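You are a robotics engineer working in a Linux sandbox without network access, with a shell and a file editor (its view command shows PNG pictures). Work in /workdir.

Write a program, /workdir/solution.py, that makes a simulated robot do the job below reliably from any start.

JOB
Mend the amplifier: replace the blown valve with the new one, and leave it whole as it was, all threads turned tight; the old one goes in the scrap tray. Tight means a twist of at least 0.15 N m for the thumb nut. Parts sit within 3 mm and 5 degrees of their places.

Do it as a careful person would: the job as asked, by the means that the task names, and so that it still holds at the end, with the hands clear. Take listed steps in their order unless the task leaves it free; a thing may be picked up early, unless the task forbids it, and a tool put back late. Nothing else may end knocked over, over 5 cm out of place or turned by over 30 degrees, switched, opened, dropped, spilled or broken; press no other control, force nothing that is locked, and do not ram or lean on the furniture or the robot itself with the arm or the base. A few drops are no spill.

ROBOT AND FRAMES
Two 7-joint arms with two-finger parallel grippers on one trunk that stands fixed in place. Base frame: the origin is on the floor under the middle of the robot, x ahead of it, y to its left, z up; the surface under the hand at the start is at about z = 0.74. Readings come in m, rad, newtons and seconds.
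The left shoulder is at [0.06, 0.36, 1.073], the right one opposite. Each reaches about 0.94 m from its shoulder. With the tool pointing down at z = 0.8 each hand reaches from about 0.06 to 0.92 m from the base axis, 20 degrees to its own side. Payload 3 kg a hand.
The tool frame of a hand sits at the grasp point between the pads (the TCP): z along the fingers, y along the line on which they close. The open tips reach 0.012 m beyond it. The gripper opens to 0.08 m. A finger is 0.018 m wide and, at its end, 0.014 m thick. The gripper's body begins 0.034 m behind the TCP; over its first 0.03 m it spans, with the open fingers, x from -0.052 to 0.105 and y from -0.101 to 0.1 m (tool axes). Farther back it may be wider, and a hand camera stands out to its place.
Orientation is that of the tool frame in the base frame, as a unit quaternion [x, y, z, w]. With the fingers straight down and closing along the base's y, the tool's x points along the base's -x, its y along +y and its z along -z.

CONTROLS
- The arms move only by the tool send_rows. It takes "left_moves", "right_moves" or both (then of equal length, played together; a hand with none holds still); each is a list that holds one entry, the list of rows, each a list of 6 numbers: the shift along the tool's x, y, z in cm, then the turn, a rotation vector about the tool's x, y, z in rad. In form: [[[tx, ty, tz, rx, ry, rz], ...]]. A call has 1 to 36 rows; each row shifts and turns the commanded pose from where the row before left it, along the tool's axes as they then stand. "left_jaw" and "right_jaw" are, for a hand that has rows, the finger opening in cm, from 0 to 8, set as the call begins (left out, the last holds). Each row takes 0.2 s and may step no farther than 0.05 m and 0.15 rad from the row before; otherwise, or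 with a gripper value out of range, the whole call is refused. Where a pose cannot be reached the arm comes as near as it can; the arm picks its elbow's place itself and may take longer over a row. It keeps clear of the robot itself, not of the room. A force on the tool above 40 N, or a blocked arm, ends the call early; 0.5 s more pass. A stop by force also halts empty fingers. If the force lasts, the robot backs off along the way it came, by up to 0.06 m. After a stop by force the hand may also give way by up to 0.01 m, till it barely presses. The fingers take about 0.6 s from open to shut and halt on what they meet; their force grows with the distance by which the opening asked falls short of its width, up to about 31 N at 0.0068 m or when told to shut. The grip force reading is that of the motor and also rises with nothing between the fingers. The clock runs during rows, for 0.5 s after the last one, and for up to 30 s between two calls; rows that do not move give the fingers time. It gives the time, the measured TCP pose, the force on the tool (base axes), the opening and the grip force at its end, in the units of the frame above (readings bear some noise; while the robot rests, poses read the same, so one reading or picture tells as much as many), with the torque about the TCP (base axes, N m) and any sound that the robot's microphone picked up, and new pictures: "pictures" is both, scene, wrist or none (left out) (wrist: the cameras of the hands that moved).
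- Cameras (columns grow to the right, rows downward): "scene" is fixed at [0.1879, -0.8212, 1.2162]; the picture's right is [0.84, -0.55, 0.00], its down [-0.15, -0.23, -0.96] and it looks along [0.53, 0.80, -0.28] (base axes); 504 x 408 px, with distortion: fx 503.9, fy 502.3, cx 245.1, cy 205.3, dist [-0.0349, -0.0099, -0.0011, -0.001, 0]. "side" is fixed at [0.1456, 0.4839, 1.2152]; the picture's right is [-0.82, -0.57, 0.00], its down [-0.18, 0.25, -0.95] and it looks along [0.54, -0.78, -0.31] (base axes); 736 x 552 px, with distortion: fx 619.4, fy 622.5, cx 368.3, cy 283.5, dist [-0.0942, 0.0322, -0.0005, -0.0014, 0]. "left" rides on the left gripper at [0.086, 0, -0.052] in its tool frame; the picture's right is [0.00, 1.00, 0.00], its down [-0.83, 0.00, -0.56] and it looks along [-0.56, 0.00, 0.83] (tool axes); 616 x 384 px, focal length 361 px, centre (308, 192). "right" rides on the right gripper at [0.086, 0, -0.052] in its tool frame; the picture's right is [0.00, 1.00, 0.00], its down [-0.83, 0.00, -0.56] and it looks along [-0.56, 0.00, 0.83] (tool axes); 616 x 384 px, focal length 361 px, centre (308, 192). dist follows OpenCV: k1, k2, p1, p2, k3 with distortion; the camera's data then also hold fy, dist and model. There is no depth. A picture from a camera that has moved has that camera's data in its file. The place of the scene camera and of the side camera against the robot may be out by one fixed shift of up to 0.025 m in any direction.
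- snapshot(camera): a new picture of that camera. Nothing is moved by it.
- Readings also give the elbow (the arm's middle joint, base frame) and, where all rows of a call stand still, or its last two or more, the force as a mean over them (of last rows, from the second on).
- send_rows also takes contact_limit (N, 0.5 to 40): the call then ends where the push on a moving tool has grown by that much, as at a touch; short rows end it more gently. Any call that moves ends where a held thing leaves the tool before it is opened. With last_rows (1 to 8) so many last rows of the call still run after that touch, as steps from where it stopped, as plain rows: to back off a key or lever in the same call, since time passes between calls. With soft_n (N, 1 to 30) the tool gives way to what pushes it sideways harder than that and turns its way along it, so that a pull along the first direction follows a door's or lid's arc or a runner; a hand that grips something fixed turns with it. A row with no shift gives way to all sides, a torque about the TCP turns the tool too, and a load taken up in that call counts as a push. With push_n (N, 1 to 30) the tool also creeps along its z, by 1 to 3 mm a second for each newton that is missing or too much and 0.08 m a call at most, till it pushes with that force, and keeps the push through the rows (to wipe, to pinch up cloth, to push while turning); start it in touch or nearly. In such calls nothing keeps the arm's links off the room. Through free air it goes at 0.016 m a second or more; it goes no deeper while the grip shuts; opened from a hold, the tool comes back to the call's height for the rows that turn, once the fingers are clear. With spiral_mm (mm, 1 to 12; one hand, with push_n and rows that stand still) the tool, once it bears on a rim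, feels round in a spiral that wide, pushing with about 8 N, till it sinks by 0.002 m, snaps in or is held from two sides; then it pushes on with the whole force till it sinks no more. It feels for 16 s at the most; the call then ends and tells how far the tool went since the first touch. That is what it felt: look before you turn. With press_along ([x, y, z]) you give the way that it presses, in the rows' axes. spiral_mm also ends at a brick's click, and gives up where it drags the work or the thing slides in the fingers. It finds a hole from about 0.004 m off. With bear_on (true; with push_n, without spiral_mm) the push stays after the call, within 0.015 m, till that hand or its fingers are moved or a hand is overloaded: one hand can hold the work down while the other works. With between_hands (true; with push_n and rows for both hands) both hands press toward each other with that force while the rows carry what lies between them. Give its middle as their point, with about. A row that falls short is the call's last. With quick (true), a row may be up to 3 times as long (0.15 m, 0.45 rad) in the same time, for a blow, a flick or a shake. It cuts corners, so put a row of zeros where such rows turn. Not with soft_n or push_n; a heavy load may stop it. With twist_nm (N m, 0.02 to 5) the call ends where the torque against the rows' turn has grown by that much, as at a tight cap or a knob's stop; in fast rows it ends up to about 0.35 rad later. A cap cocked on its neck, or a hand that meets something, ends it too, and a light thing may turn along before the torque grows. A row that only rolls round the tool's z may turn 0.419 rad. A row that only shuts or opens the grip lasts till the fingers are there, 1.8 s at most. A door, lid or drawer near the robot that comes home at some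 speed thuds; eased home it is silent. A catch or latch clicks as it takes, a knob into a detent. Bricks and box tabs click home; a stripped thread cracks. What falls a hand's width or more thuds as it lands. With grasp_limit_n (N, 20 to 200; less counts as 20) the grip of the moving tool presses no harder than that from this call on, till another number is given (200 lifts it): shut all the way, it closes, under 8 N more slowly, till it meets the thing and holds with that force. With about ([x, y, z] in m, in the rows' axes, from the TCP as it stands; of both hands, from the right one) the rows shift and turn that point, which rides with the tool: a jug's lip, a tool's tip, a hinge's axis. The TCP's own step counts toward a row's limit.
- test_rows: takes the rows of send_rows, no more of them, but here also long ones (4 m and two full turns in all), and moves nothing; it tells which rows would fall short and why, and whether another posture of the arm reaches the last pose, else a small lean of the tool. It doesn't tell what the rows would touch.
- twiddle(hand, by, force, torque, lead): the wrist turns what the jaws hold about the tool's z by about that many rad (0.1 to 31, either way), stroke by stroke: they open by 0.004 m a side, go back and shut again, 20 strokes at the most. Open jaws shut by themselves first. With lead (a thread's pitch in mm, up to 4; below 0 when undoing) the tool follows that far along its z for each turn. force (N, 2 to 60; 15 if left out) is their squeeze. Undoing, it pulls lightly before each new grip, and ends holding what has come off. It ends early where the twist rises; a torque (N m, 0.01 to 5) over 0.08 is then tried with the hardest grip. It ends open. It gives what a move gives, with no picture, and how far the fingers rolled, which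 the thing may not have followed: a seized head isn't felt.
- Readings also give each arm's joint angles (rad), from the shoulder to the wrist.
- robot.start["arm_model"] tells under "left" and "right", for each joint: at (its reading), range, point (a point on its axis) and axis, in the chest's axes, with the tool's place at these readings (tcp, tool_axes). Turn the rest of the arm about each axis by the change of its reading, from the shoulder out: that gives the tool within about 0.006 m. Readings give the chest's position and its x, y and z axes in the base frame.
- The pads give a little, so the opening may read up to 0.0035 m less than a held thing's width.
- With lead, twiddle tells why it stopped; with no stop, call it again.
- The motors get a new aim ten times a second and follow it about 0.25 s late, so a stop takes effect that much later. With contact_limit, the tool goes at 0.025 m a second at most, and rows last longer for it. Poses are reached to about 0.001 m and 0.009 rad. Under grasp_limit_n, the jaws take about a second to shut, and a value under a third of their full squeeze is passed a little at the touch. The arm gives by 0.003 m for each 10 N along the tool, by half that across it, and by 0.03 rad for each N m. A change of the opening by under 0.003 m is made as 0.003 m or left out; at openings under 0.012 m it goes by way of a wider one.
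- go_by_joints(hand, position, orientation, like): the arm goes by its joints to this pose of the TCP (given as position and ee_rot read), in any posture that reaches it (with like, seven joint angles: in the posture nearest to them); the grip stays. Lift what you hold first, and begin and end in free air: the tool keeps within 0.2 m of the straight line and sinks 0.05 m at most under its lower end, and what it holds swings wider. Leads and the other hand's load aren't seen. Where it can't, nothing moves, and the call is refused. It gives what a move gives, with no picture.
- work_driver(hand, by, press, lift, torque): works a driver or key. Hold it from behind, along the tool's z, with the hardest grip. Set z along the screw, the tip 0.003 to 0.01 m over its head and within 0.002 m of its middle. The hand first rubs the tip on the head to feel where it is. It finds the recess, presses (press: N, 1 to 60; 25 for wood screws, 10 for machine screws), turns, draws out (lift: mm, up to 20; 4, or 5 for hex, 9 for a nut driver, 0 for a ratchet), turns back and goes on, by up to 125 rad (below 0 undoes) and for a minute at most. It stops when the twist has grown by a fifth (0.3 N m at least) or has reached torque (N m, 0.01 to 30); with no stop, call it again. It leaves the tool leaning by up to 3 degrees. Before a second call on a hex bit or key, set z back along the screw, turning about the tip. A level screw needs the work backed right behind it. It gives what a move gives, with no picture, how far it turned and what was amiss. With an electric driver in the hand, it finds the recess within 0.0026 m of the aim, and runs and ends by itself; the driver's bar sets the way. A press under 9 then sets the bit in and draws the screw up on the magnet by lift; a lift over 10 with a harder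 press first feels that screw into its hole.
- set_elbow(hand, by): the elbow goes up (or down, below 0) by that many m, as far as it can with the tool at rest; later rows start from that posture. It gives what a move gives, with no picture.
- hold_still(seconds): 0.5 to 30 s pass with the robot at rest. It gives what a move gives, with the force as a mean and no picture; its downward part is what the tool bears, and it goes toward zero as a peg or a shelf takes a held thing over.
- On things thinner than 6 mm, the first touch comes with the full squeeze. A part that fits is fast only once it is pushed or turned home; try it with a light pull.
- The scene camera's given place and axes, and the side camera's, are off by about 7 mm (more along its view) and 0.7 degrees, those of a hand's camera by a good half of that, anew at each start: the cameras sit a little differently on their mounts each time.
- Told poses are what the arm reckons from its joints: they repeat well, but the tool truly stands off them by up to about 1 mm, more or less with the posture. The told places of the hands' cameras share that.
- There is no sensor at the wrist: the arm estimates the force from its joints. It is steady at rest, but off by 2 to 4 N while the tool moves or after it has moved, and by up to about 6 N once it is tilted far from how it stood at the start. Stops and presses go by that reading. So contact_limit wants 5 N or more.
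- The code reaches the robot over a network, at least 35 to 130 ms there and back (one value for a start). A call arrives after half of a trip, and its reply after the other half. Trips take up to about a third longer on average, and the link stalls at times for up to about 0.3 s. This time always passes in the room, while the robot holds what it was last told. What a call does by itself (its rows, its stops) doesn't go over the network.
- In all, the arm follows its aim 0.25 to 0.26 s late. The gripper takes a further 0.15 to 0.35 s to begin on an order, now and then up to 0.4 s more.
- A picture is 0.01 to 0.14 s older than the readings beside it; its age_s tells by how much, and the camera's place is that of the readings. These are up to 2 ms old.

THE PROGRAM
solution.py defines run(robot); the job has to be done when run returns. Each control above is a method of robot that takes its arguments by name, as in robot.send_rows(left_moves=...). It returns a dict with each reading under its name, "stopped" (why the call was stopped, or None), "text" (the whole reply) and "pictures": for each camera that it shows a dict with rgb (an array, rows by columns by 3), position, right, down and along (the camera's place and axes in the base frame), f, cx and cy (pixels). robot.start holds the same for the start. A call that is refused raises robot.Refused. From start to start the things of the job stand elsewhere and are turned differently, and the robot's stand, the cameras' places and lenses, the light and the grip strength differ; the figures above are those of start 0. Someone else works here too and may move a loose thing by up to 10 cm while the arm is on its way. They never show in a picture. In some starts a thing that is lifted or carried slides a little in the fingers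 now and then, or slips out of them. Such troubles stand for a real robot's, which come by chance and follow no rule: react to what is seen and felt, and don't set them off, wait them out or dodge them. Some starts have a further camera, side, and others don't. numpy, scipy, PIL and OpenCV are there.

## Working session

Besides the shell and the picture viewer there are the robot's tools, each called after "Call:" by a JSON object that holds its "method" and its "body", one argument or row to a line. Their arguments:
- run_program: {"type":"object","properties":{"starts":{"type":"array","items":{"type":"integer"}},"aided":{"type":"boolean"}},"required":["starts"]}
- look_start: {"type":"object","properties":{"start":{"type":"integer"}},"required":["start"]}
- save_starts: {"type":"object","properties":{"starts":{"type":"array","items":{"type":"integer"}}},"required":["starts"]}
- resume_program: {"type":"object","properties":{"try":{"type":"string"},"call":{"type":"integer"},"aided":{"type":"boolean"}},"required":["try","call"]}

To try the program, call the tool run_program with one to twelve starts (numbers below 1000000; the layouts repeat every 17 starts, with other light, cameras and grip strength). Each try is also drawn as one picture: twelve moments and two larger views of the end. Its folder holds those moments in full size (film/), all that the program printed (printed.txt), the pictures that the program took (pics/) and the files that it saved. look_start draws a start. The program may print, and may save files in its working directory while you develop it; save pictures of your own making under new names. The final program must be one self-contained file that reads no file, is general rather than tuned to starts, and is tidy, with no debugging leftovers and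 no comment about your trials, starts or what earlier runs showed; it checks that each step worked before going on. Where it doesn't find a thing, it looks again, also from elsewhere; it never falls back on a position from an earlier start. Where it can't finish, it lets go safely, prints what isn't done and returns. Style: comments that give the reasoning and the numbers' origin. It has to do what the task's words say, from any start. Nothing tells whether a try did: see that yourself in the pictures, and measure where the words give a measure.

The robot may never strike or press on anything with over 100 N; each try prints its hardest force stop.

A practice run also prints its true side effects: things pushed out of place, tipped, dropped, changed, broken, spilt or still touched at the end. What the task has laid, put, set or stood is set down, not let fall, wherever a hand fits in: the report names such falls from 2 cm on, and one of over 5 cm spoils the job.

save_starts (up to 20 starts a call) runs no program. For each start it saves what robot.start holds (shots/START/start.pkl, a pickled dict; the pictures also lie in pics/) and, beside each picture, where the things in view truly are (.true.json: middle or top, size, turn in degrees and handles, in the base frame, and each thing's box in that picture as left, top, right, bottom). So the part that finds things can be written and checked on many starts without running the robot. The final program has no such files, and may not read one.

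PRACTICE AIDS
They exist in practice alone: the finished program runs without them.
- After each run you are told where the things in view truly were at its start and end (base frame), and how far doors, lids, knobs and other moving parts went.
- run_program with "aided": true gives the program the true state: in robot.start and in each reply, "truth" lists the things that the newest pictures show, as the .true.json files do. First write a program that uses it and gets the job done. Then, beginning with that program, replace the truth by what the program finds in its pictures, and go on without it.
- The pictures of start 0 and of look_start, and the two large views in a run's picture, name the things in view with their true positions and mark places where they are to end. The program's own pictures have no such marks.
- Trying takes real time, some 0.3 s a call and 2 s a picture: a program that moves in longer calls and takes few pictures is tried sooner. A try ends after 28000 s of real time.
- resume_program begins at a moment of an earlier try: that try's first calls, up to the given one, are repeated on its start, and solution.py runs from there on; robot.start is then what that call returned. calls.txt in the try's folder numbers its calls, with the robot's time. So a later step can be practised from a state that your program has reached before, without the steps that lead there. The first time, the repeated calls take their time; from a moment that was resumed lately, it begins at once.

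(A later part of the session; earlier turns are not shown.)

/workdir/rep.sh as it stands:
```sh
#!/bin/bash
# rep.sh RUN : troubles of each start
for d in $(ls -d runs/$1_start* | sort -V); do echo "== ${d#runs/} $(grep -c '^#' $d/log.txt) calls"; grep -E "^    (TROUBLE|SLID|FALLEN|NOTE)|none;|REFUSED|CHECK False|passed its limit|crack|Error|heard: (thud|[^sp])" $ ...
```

```bash
cd /workdir; cp main.py main_030.py; ./rep.sh 030 230 40 | grep -v -E "REACH|NOTE|SLID|did not get to.*out of reach" 
```

```text
== 030_start100 931 calls
    SIGHT retainer none; truth [([0.445, 0.38, 0.744], 0)]
    CHECK False retainer at [0.7053, 0.0555, 0.9114] yaw -0.7 tilt 0.8 ERR [-0.7, -31.5, -0.6] yaw -1.7 truetilt 7 sup0 0.43 slid [0.0, -0.5, -3.6] [-0.0, 2.0, 1.1]
    TROUBLE the retainer does not go down onto its seat
== 030_start101 849 calls
    CHECK False retainer's nut at [0.6558, -0.2442, 0.9002] yaw -64.2 tilt 0.3 ERR [0.8, 0.8, -0.8] yaw -107.2 truetilt 0 sup0 0.84 slid [0.2, -0.0, 2.6] [0.1, -0.1, 0.0]
    TROUBLE the stud has pushed the retainer's nut aside
    TROUBLE the retainer's nut slipped out of the fingers
    FALLEN retainer's nut at [0.6546, -0.2452, 0.9009] yaw -64.2 tilt 0.0 ERR [-0.4, -0.2, -0.1] yaw -105.2 truetilt 0
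    CHECK False retainer's nut at [0.6556, -0.2445, 0.9171] yaw -34.2 tilt 0.2 ERR [-0.4, -0.5, 0.1] yaw -45.2 truetilt 0 sup0 0.94 slid [-0.0, 0.0, 2.7] [-0.0, 0.3, 0.0]
== 030_start102 819 calls
    TROUBLE there is no room for the cage
    TROUBLE there is no room for the cage
    TROUBLE there is no room for the cage
    CHECK False cage at [0.3796, 0.2182, 0.844] yaw 0.1 tilt 0.8 ERR [-1.4, -1.8, 2.0] yaw 0.1 truetilt 0 sup0 0.76 slid [0.5, 0.5, -1.4] [-0.4, 0.3, -0.4]
#481 t=721 r attempt>put_back>bring_over_seat>carry>travel>rise>move  p=[0.549, 0.1403, 0.9696] F=[-1.3, -1.0, -2.5] o=0.0 heard: thud | stopped in row 7 (right hand): the held thing left the tool
    TROUBLE the retainer slipped out of the fingers
    FALLEN retainer at [0.5494, 0.1393, 0.744] yaw -0.1 tilt 0.0 ERR [-0.6, 0.3, 0.0] yaw -0.1 truetilt 0
== 030_start103 846 calls
    CHECK False cage at [0.6568, 0.0037, 1.0093] yaw 0.0 tilt 0.8 ERR [0.8, -1.3, 0.3] yaw 0.0 truetilt 0 sup0 0.79 slid [-0.1, 0.5, -0.1] [-0.4, -0.8, -0.3]
    CHECK False cage at [0.6567, 0.0032, 0.8828] yaw 0.3 tilt 0.7 ERR [1.7, -2.8, 0.8] yaw 0.3 truetilt 1 sup0 0.79 slid [-0.1, 0.8, -1.3] [-0.8, -1.6, -0.7]
== 030_start104 881 calls
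    TROUBLE there is no room for the cage
#187 t=292 l attempt>put_aside>set_down>lower contact_limit=6 p=[0.6584, 0.3411, 0.7546] F=[-1.2, 0.3, -2.8] o=0.0235 stopped in row 11 (left hand): the force on the tool passed its limit at 40 N
    CHECK False cage at [0.4316, 0.5494, 0.8447] yaw 134.8 tilt 0.7 ERR [-0.4, -0.6, -0.3] yaw -0.2 truetilt 0 sup0 0.81 slid [0.0, -0.8, 0.1] [0.5, 0.3, 0.2]
    SIGHT right cage nut none; truth [([0.706, 0.055, 0.895], 0), ([0.589, 0.339, 0.747], 0), ([0.698, 0.382, 0.747], 0)]
== 030_start105 804 calls
    TROUBLE there is no room for the cage
    TROUBLE there is no room for the cage
    CHECK False cage at [0.5019, 0.1799, 0.8425] yaw 89.8 tilt 1.6 ERR [1.9, 0.9, -1.5] yaw -0.2 truetilt 0 sup0 0.96 slid [0.4, -0.6, 1.7] [0.4, 1.3, -0.0]
#456 REFUSED attempt>put_back>take>fetch>locate>views>watch>travel>swing go_by_joints it found no way there; nothing moved [0.39964202799602516, 0.40759848107802826, 1.012]
    CHECK False cage at [0.7543, -0.1455, 1.0099] yaw -0.2 tilt 0.5 ERR [-0.7, -1.5, -0.1] yaw -0.2 truetilt 0 sup0 1.00 slid [0.2, 0.8, -0.0] [-0.5, 0.1, 0.0]
== 030_start106 814 calls
#542 t=785 r attempt>do_up>start_thread>lower contact_limit=6 p=[0.7068, -0.195, 0.9085] F=[-0.5, 0.6, 0.4] o=0.0236 stopped in row 8 (right hand): the force on the tool passed its limit at 40 N
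    SIGHT right cage nut none; truth [([0.706, -0.195, 0.895], 0), ([0.602, 0.091, 0.747], 0), ([0.5, -0.391, 0.747], 0)]
    SIGHT right cage nut none; truth [([0.706, -0.195, 0.895], 0), ([0.602, 0.091, 0.747], 0), ([0.5, -0.391, 0.747], 0)]
== 030_start107 888 calls
    TROUBLE the cage slipped out of the fingers
    FALLEN cage at [0.6566, 0.0058, 0.8645] yaw -0.6 tilt 0.0 ERR [0.6, -0.2, 0.5] yaw 0.4 truetilt 0
== 030_start108 1001 calls
    TROUBLE the left cage nut slipped out of the fingers
    FALLEN left cage nut at [0.6446, 0.2979, 0.7434] yaw 0.0 tilt 0.0 ERR [-0.4, -1.1, -3.6] yaw 104.0 truetilt 180
    TROUBLE the left cage nut lay upside down
== 030_start109 885 calls
#76 REFUSED attempt>prepare>calibrate>sight>travel>swing go_by_joints it found no way there; nothing moved [0.611549338883406, -0.18612874017371758, 1.0930445765660426]
    SIGHT retainer's nut none; truth [([0.591, 0.171, 0.747], 0), ([0.66, 0.139, 0.747], 0), ([0.502, -0.149, 0.747], 0)]
    SIGHT retainer's nut none; truth [([0.591, 0.171, 0.747], 0), ([0.66, 0.139, 0.747], 0), ([0.502, -0.149, 0.747], 0)]
== 030_start110 792 calls
    TROUBLE there is no room for the cage
#222 t=361 r attempt>put_aside>set_down>lower contact_limit=6 p=[0.482, 0.1896, 0.7546] F=[0.9, 1.1, 0.0] o=0.0237 stopped in row 11 (right hand): the force on the tool passed its limit at 40 N
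== 030_start111 959 calls
    TROUBLE there is no room for the cage
    TROUBLE there is no room for the cage
    TROUBLE the left cage nut slipped out of the fingers
    FALLEN left cage nut at [0.5994, -0.1799, 0.747] yaw -122.4 tilt 0.0 ERR [-0.6, 0.1, 0.0] yaw 103.6 truetilt 0
    TROUBLE the retainer's nut slipped out of the fingers
    FALLEN retainer's nut at [0.6007, 0.087, 0.747] yaw -114.5 tilt 0.0 ERR [-0.3, -0.0, 0.0] yaw 74.5 truetilt 0
    CHECK False retainer at [0.559, 0.1504, 0.7718] yaw 90.0 tilt 0.3 ERR [-1.0, 0.4, 0.8] yaw 0.0 truetilt 0 sup0 0.76 slid [-0.4, -1.2, 3.3] [0.2, -0.2, -0.1]
    TROUBLE the retainer slipped out of the fingers
    FALLEN retainer at [0.5611, 0.151, 0.744] yaw 89.1 tilt 0.0 ERR [0.1, -0.0, 0.0] yaw 0.1 truetilt 0
    CHECK False cage at [0.7544, -0.1958, 0.9982] yaw 0.1 tilt 0.5 ERR [-0.6, -0.8, 0.2] yaw 0.1 truetilt 0 sup0 0.84 slid [0.1, 0.4, 10.9] [-0.3, 0.1, -0.1]
```

```bash
cd /workdir; grep -h -E "twiddle|do_up by=" runs/030_start*/log.txt | sed -E 's/.*Tz=([^ ]*) .* g=[^ ]* /\1 /' | cut -c1-260 | sed -E 's/[0-9]+\.[0-9]+ rad/X rad/g' | awk '{t=$1; $1=""; c[$0]++} END{for(k in c) print c[k],k}' | sort -rn | head; cat runs/030_start100/printed.txt; ls runs/030_start100 | grep -v pkl | head -30
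```

```text
7  fingers rolled: 0.035 | strokes: 2 | stopped: the twist at the wrist rose to the torque asked for
4  fingers rolled: 2.007 | strokes: 2
4  fingers rolled: 0.384 | strokes: 2 | stopped: the twist at the wrist rose to the torque asked for
4  fingers rolled: 0.297 | strokes: 2 | stopped: the twist at the wrist rose to the torque asked for
4  fingers rolled: 0.279 | strokes: 2 | stopped: the twist at the wrist rose to the torque asked for
3  fingers rolled: 0.401 | strokes: 2 | stopped: the twist at the wrist rose to the torque asked for
3  fingers rolled: 0.314 | strokes: 2 | stopped: the twist at the wrist rose to the torque asked for
3  fingers rolled: 0.017 | strokes: 2 | stopped: the twist at the wrist rose to the torque asked for
3  fingers rolled: 0.0 | strokes: 2 | stopped: the twist at the wrist rose to the torque asked for
1  fingers rolled: 1.553 | strokes: 4 | stopped: the twist at the wrist rose to the torque asked for
The new valve is in, and the amplifier is closed and tight.
calls.txt
film
film.png
log.txt
pics
printed.txt
solution.py
state00.st
state01.st
state02.st
state03.st
state04.st
state05.st
state06.st
state07.st
state08.st
state09.st
state10.st
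state11.st
state12.st
state13.st
state14.st
```

```bash
cd /workdir; wc -l main.py; sed -n 1,420p main.py
```

```text
1541 main.py
"""Replace an amplifier's blown valve, in the order that its leaflet gives.

Off come the two cage nuts, the cage, the retainer's nut and the retainer; the valve with the white
top is laid in the scrap tray; the spare goes in with its mark to the front; all goes back on.
Lengths are in m, angles in rad. The parts' sizes are their own; every place is found in pictures.
"""
import contextlib
import functools
import itertools
import math

import cv2
import numpy as np
from scipy.optimize import least_squares
from scipy.spatial.transform import Rotation

PI = math.pi
UP = np.array([0.0, 0.0, 1.0])
DOWN = np.diag([-1.0, 1.0, -1.0])  # the tool's axes with the fingers down, closing along y
CAMERA = np.array([0.086, 0, -0.052])  # in the tool's frame

# The amplifier. Its frame lies on the bench under the middle of the cage, its front towards -x.
BENCH = 0.74
FRONT = -0.041
CHASSIS_TOP = 0.050
CAGE_TOP = 0.175
RETAINER_SEAT = 0.140
VALVE_SEAT = 0.0515  # where the spigot of a seated valve ends
STUD_Y = 0.101
SOCKET_Y = 0.045
THREAD = 0.006  # six turns of thread, under 4 mm of plain tip
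PITCH = 0.001
TRAY_FLOOR = 0.004
SPARE_FOOT = BENCH + 0.008  # the spigot hangs in the holder's hole

NEAR, REACH = 0.33, 0.77  # level distances from a shoulder, fingers down, with 3 cm in hand
WRIST_MIDDLE = -0.785  # of the last joint's range
STROKE = 4.7  # leaves that joint 0.5 rad at either end
TRIES = 6  # for each step


class Trouble(Exception):
    """A step did not work out."""


class Slipped(Exception):
    """The part is no longer between the fingers."""


# ---------------------------------------------------------------------------- geometry

def turn(vector):
    return Rotation.from_rotvec(vector).as_matrix()


def rz(angle):
    return turn([0, 0, angle])


def wrap(angle, period=2 * PI):
    return (angle + period / 2) % period - period / 2


def at(xy, z):
    return np.array([xy[0], xy[1], z], float)


def apart(a, b):
    """Level distance."""
    return math.hypot(a[0] - b[0], a[1] - b[1])


def ramp(x, zero, one):
    return np.clip((x - zero) / (one - zero), 0, 1).astype(np.float32)


class Pose:
    """A place and a set of axes; called on points, it takes them into the outer frame."""

    def __init__(self, p=(0, 0, 0), R=np.eye(3)):
        self.p, self.R = np.array(p, float), R

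    def __call__(self, points):
        return self.p + np.asarray(points) @ self.R.T

    def __matmul__(self, other):
        return Pose(self(other.p), self.R @ other.R)

    def inv(self):
        return Pose(-self.R.T @ self.p, self.R.T)

    def nudged(self, six):
        return self @ Pose(six[:3], turn(six[3:]))

    def ahead(self, distance):
        return self @ Pose((0, 0, distance))

    def raised(self, height):
        return Pose(self.p + height * UP, self.R)

    def level(self, z):
        return Pose(at(self.p, z), self.R)

    def turned(self, angle):
        return Pose(self.p, rz(angle) @ self.R)

    def turn_to(self, other):
        return Rotation.from_matrix(self.R.T @ other.R).as_rotvec()

    @property
    def yaw(self):
        return math.atan2(-self.R[0, 1], self.R[1, 1])

    @property
    def tilt(self):
        return math.acos(min(1.0, abs(self.R[2, 2])))


def tool(p, yaw, lean=0.0):
    """At yaw 0 the camera is on the robot's side; a lean lifts the camera's side."""
    return Pose(p, rz(yaw) @ turn([0, lean, 0]) @ DOWN)


def watching(target, yaw, distance, slant=0.59):
    """The upright tool pose whose camera sees the target this far off the plumb line (0.59: its axis)."""
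    pose = tool((0, 0, 0), yaw)
    sight = np.array([-math.sin(slant), 0, math.cos(slant)])
    return Pose(target - pose(CAMERA + distance * sight), pose.R)


def outline(width, length, r=0.0, centre=(0, 0), step=0.002):
    """Evenly spaced points round a rectangle with corners of radius r."""
    points = []
    for k, (sx, sy) in enumerate(((1, 1), (-1, 1), (-1, -1), (1, -1))):
        a = (k + np.linspace(0, 1, 16)) * PI / 2
        points += zip(sx * (width / 2 - r) + r * np.cos(a), sy * (length / 2 - r) + r * np.sin(a))
    points = np.array(points + points[:1])
    run = np.r_[0, np.cumsum(np.linalg.norm(np.diff(points, axis=0), axis=1))]
    n = 4 * round(run[-1] / step / 4)
    return np.stack([np.interp((np.arange(n) + 0.5) * run[-1] / n, run, c) for c in points.T], 1) + centre


def circle(diameter, centre=(0, 0), step=0.002):
    return outline(diameter, diameter, diameter / 2, centre, step)


def block(width, length, top, centre=(0, 0)):
    """Points that fill an upright block, 1 cm apart, for keeping the gripper off it."""
    axes = [np.linspace(a, b, 1 + math.ceil((b - a) / 0.01))
            for a, b in ((-width / 2, width / 2), (-length / 2, length / 2), (0, top))]
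    return np.stack(np.meshgrid(*axes), -1).reshape(-1, 3) + at(centre, 0)


# ---------------------------------------------------------------------------- seeing

class View:
    """A hand camera's picture, with the camera's place put right by its measured mounting error."""

    def __init__(self, picture, mount):
        self.rgb = picture["rgb"].astype(np.float32)
        self.told = Pose(picture["position"], np.array([picture[k] for k in ("right", "down", "along")]).T)
        self.camera = self.told.nudged(mount)
        self.f, self.centre = picture["f"], np.array([picture["cx"], picture["cy"]])
        # Ratios of the channels do not change with the light's strength.
        logs = np.log(cv2.GaussianBlur(self.rgb, (0, 0), 1) + 3)
        self.rg, self.gb = logs[..., 0] - logs[..., 1], logs[..., 1] - logs[..., 2]
        self.light = np.exp(logs[..., 1])
        self.usable = np.ones_like(self.light)

    def hide(self, points):
        """Leave out the part of the picture that a thing with these corners covers."""
        hull = cv2.convexHull(np.round(self.project(points)).astype(np.int32))
        cv2.fillConvexPoly(self.usable, hull, 0)

    def project(self, points):
        q = (np.asarray(points) - self.camera.p) @ self.camera.R
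        return self.centre + self.f * q[..., :2] / np.maximum(q[..., 2:], 1e-3)

    def sample(self, image, pixels):
        grid = np.asarray(pixels, np.float32)
        if grid.ndim == 2:
            return self.sample(image, grid[None])[0]
        return cv2.remap(image, grid[..., 0], grid[..., 1], cv2.INTER_LINEAR)


def brass(view):
    """Brass has far less blue than green (log ratio near 1.1; the wooden bench has 0.35)."""
    return ramp(view.gb - 0.5 * view.rg, 0.22, 0.4)


def red(view):
    return ramp(view.rg - view.gb, 0.1, 0.3)


def dark_grey(view):
    return ramp(view.light, 160, 110) * ramp(view.rg + view.gb, 0.6, 0.4)


def beech(view):
    return ramp(view.rg, 0.15, 0.27) * ramp(view.rg, 0.65, 0.55) * ramp(view.gb, 0.8, 0.6) * ramp(view.light, 35, 55)


class Face:
    """The flat top of a thing: its outline and holes at a height over its foot, and its colour."""

    def __init__(self, height, colour, period, cell, *loops, edges=None):
        self.height, self.colour, self.period, self.cell, self.loops = height, colour, period, cell, loops
        self.edges = edges or (lambda eye: (self.points, self.tangents))  # as seen from a place
        xy = np.vstack(loops)
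        along = np.vstack([np.roll(loop, -1, 0) - np.roll(loop, 1, 0) for loop in loops])
        self.points = np.c_[xy, np.full(len(xy), height)]
        self.tangents = np.c_[along / np.linalg.norm(along, axis=1, keepdims=True), np.zeros(len(xy))]
        self.radius = np.linalg.norm(xy, axis=1).max()

    def kernels(self, yaw):
        """Templates for the colour within and for the edges' direction (as doubled angles)."""
        k, R = math.ceil(self.radius / self.cell) + 1, rz(yaw)[:2, :2]
        inside, cos, sin = np.zeros((3, 2 * k + 1, 2 * k + 1), np.float32)
        cv2.fillPoly(inside, [np.round(loop @ R.T / self.cell + k)[:, ::-1].astype(np.int32) for loop in self.loops], 1)
        cells = tuple(np.round(self.points[:, :2] @ R.T / self.cell + k).astype(int).T)
        a = 2 * (np.arctan2(self.tangents[:, 1], self.tangents[:, 0]) + yaw)
        np.add.at(cos, cells, -np.cos(a) / len(a))
        np.add.at(sin, cells, -np.sin(a) / len(a))
        return inside / inside.sum(), cos, sin


def rim(diameter, z, eye=None):
    """The points and tangents of a level circle, or only of its part that faces the eye."""
    a = np.linspace(0, 2 * PI, round(3000 * diameter), endpoint=False)
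    if eye is not None:
        a = math.atan2(eye[1], eye[0]) + np.linspace(-1.2, 1.2, 25)
    out = np.stack([np.cos(a), np.sin(a), 0 * a], 1)
    return diameter / 2 * out + z * UP, np.cross(UP, out)


def joined(*edges):
    return tuple(np.vstack(x) for x in zip(*edges))


# A nut is a knurled head 10 mm thick on a boss 4 mm high; one that has fallen may lie boss up.
HEAD, BOSS, HOLE = 0.0246, 0.014, 0.0064
NUT = Face(0.014, brass, 0, 0.001, circle(HEAD, step=0.001), circle(HOLE, step=0.001),
           edges=lambda eye: joined(rim(HEAD, 0.014), rim(HOLE, 0.014), rim(HEAD, 0.004, eye)))
UPTURNED = Face(0.010, brass, 0, 0.001, circle(HEAD, step=0.001),
                edges=lambda eye: joined(rim(HEAD, 0.010), rim(HOLE, 0.014), rim(BOSS, 0.014), rim(HEAD, 0, eye)))
CAGE = Face(0.125, dark_grey, PI, 0.003, outline(0.066, 0.236, step=0.003),
            *(circle(0.007, (0, y)) for y in (-STUD_Y, STUD_Y)))
RETAINER = Face(0.008, red, PI, 0.002, outline(0.034, 0.132), circle(0.007),
                *(circle(0.023, (0, y)) for y in (-SOCKET_Y, SOCKET_Y)))
TRAY = Face(0.035, red, PI, 0.003, outline(0.13, 0.11, 0.012, step=0.003))
HOLDER = Face(0.022, beech, PI / 2, 0.002, outline(0.07, 0.07, 0.002))
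DOME = np.array([0, 0, 0.078])  # the middle of a valve's top, which is a half ball
GLASS_R, BASE_R = 0.0143, 0.016


def valve_edges(eye):
    """What stands out of a valve whose glass is clear: its base with a lip, a mica disc, and its top."""
    towards = math.atan2(eye[1], eye[0])
    parts = [rim(2 * r, z, eye) for r, z in ((BASE_R - 0.0003, 0.0148), (BASE_R, 0.0338), (GLASS_R, 0.0745), (GLASS_R, DOME[2]))]
    graze = math.acos(min(1.0, BASE_R / max(apart(eye, DOME), 1e-6)))
    for a in (towards - graze, towards + graze):
        side = [[BASE_R * math.cos(a), BASE_R * math.sin(a), z] for z in np.linspace(0.017, 0.034, 12)]
        parts.append((np.array(side), np.tile(UP, (12, 1))))
    sight = (DOME - eye) / np.linalg.norm(DOME - eye)
    across = np.cross(sight, UP)
    across /= np.linalg.norm(across)
    a = np.linspace(0, PI, 36)[:, None]
    out = across * np.cos(a) + np.cross(across, sight) * np.sin(a)
    return joined(*parts, (DOME + GLASS_R * out, np.cross(sight, out)))


def held_cage_edges(eye):
    """From the hand only the plate's long sides show, and the foot of the handle's near end."""
    x = np.linspace(-0.004, 0.004, 16)
    end = np.stack([x, np.full(16, math.copysign(0.033, eye[1])), np.full(16, CAGE.height)], 1)
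    near = (CAGE.points[:, 1] * np.sign(eye[1]) > -0.005) & (abs(CAGE.points[:, 1]) < 0.075)
    return np.vstack([CAGE.points[near], end]), np.vstack([CAGE.tangents[near], np.tile([1.0, 0, 0], (16, 1))])


def nearest_edges(view, points, tangents, reach):
    """For each point of a model, the plainest edge within reach pixels across it."""
    pixels = view.project(points)
    along = view.project(points + 1e-4 * tangents) - pixels
    along /= np.linalg.norm(along, axis=1, keepdims=True) + 1e-12
    normal = along[:, ::-1] * [1, -1]
    steps = np.arange(-reach - 1.5, reach + 1.6, 0.5)
    line = pixels[:, None] + steps[:, None] * normal[:, None]
    profile = sum(view.sample(view.rgb, line + k * along[:, None]) for k in (-1, 0, 1)) / 3
    slope = np.linalg.norm(profile[:, 4:] - profile[:, :-4], axis=2)
    steps, before, peak, after = steps[3:-3], slope[:, :-2], slope[:, 1:-1], slope[:, 2:]
    peak = peak * (peak >= before) * (peak > after)
    best = np.arange(len(peak)), np.argmax(peak * np.exp(-0.5 * (steps / reach) ** 2), 1)
    before, peak, after = before[best], peak[best], after[best]
    offset = steps[best[1]] + 0.25 * np.clip((before - after) / np.minimum(before - 2 * peak + after, -1e-6), -1, 1)
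    seen = np.minimum(view.sample(view.usable, line[:, 0]), view.sample(view.usable, line[:, -1])) > 0.99
    # Steps of under 3 grey levels are grain; from 20 on an edge is beyond doubt.
    return pixels + offset[:, None] * normal, normal, seen * ramp(peak, 3, 20), seen


def fit(views, edges, frame, play, local=Pose(), reaches=(5, 3, 2)):
    """Lay a model's edges on the pictures' by shifting and turning its frame.

    play says how far each of the six motions is to be expected (0: not at all). The pose that
    is returned has support: the share of its edge points that the picture bears out.
    """
    play = np.array(play, float)
    basis = np.diag(play)[play > 0]
    x = np.zeros(len(basis))
    for reach in reaches:
        pose = frame.nudged(x @ basis) @ local
        models = [(view, *edges(pose.inv()(view.camera.p))) for view in views]
        matches = [nearest_edges(view, pose(points), tangents @ pose.R.T, reach) for view, points, tangents in models]
        pixels, normal, weight, seen = map(np.concatenate, zip(*matches))

        def miss(x):
            moved = frame.nudged(x @ basis) @ local
            return ((np.vstack([view.project(moved(points)) for view, points, _ in models]) - pixels) * normal).sum(1)

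        error = miss(x)
        J = np.stack([(miss(x + 1e-3 * d) - error) * 1e3 for d in np.eye(len(x))], 1)
        for _ in range(4):
            w = weight / (1 + (error / (0.3 * reach)) ** 2)
            step = -np.linalg.solve(J.T * w @ J + np.eye(len(x)), J.T * w @ error + x)
            x, error = x + step, error + J @ step
    pose = frame.nudged(x @ basis) @ local
    pose.support = (weight * (abs(error) < 1.2)).sum() / max(seen.sum(), 0.5 * len(seen))
    return pose


def search(view, face, centre, radius, count=4):
    """Poses of a face whose thing stands at centre's height within radius of it, the best first.

    The picture is redrawn as seen from straight above at the face's height, where the face has
    its true size and shape from whatever side the camera looks.
    """
    n = round((radius + face.radius) / face.cell) + 3
    axis = np.arange(-n, n + 1) * face.cell
    X, Y = np.meshgrid(axis + centre[0], axis + centre[1], indexing="ij")
    pixels = view.project(np.stack([X, Y, np.full_like(X, centre[2] + face.height)], -1))
    seen = cv2.erode(view.sample(view.usable, pixels), np.ones((3, 3)))
    top = cv2.GaussianBlur(view.sample(view.rgb, pixels), (0, 0), 0.8)
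    gx, gy = cv2.Sobel(top, -1, 0, 1) / 4, cv2.Sobel(top, -1, 1, 0) / 4
    xx, yy, xy = (gx * gx).sum(2), (gy * gy).sum(2), (gx * gy).sum(2)
    weight = seen / (xx + yy + 14 ** 2)  # all edges well over 14 grey levels count alike
    maps = view.sample(face.colour(view), pixels) * seen, (xx - yy) * weight, 2 * xy * weight
    best, yaws = np.zeros((2, *seen.shape))
    for yaw in np.arange(0, face.period, 1.5 * face.cell / face.radius) if face.period else [0]:
        kernels = face.kernels(yaw)
        colour, cos, sin, shown = (cv2.filter2D(m, -1, k, borderType=cv2.BORDER_CONSTANT)
                                   for m, k in zip((*maps, seen), (*kernels, kernels[0])))
        score = colour * (cos + sin) / np.maximum(shown, 0.65) ** 2  # a third may be out of sight
        yaws[score > best] = yaw
        best = np.maximum(best, score)
    best[np.hypot(X - centre[0], Y - centre[1]) > radius] = 0
    found = []
    for _ in range(count):
        i = np.unravel_index(best.argmax(), best.shape)
        if best[i] < (0.25 if face.period else 0.4):  # the large things are often partly hidden
            break
        pose = fit([view], face.edges, Pose((X[i], Y[i], centre[2]), rz(yaws[i])),
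                   (0.01, 0.01, 0, 0, 0, 0.1 * bool(face.period)))
        pose.score, pose.face = best[i], face
        if pose.support > 0.5:
            found.append(pose)
        best[np.hypot(X - X[i], Y - Y[i]) < face.radius] = 0
    return found


def on_front(y, z):
    """A grid of points on the amplifier's front, which bears a dark red panel in a pale frame."""
    return np.array([(FRONT, a, b) for a in y for b in z])


# Points on the panel's upper half, which shows over the tray, and round it; crowded at its ends.
PANEL = on_front([-0.121, -0.115, *np.linspace(-0.11, 0.11, 7), 0.115, 0.121], (0.024, 0.04))
FRAME = np.vstack([on_front(np.linspace(-0.12, 0.12, 9), [0.049]), on_front((-0.137, -0.13, 0.13, 0.137), (0.024, 0.04))])


def panel_edges(eye):
    """The panel's upper edge, and the sides of the chassis' top as far back as the cage's middle."""
    sides = [(x, y, CHASSIS_TOP) for x in np.linspace(FRONT + 0.004, 0, 10) for y in (-0.134, 0.134)]
    return np.vstack([on_front(np.linspace(-0.12, 0.12, 30), [0.043]), sides]), np.repeat(np.eye(3)[[1, 0]], (30, 20), 0)


def search_panel(views, was):
    """The amplifier's frame by its panel, within 0.12 m and 30 degrees of where it was, or None."""
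    colours = [red(view) for view in views]
    shifts = np.array(list(itertools.product(np.arange(-0.12, 0.121, 0.003), repeat=2))) @ np.eye(3)[:2]

    def redness(points):
        return np.mean([view.sample(colour, view.project(points + shifts[:, None])) for view, colour in zip(views, colours)], (0, 2))

    guesses = []
    for pose in map(was.turned, np.radians(np.arange(-30, 31, 2))):
        score = redness(pose(PANEL)) - redness(pose(FRAME))
        guesses.append((score.max(), Pose(pose.p + shifts[score.argmax()], pose.R)))
    score, guess = max(guesses, key=lambda g: g[0])
    for view in views:  # with redness stressed, the chassis' edge 3 pixels off is not taken for the panel's
        view.rgb = np.dstack([view.rgb, 400 * ramp(view.rg - view.gb, 0, 0.6)])
    pose = fit(views, panel_edges, guess, (0.005, 0.005, 0, 0, 0, 0.05), reaches=(6, 4, 3, 2))
    pose.score = score
    return pose if score > 0.4 and pose.support > 0.65 else None


def dome_light(view, valve):
    """The middling brightness of a valve's top; a mirror's few highlights do not count."""
    spots = np.vstack([circle(d) for d in (0.006, 0.012, 0.018)])
    return float(np.median(view.sample(view.light, view.project(valve(DOME) + spots @ view.camera.R.T[:2]))))


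def upright_valve(view, guess):
    return fit([view], valve_edges, guess, (0.005, 0.005, 0, 0, 0, 0), reaches=(8, 5, 3, 2))


def search_spare(view, centre, radius):
    """Holders in which a valve with a dark top stands."""
    found = []
    for holder in search(view, HOLDER, at(centre, BENCH), radius, count=8):
        valve = upright_valve(view, holder.level(SPARE_FOOT))
        wood = np.median(view.sample(view.light, view.project(holder(HOLDER.points * [0.85, 0.85, 1]))))
```

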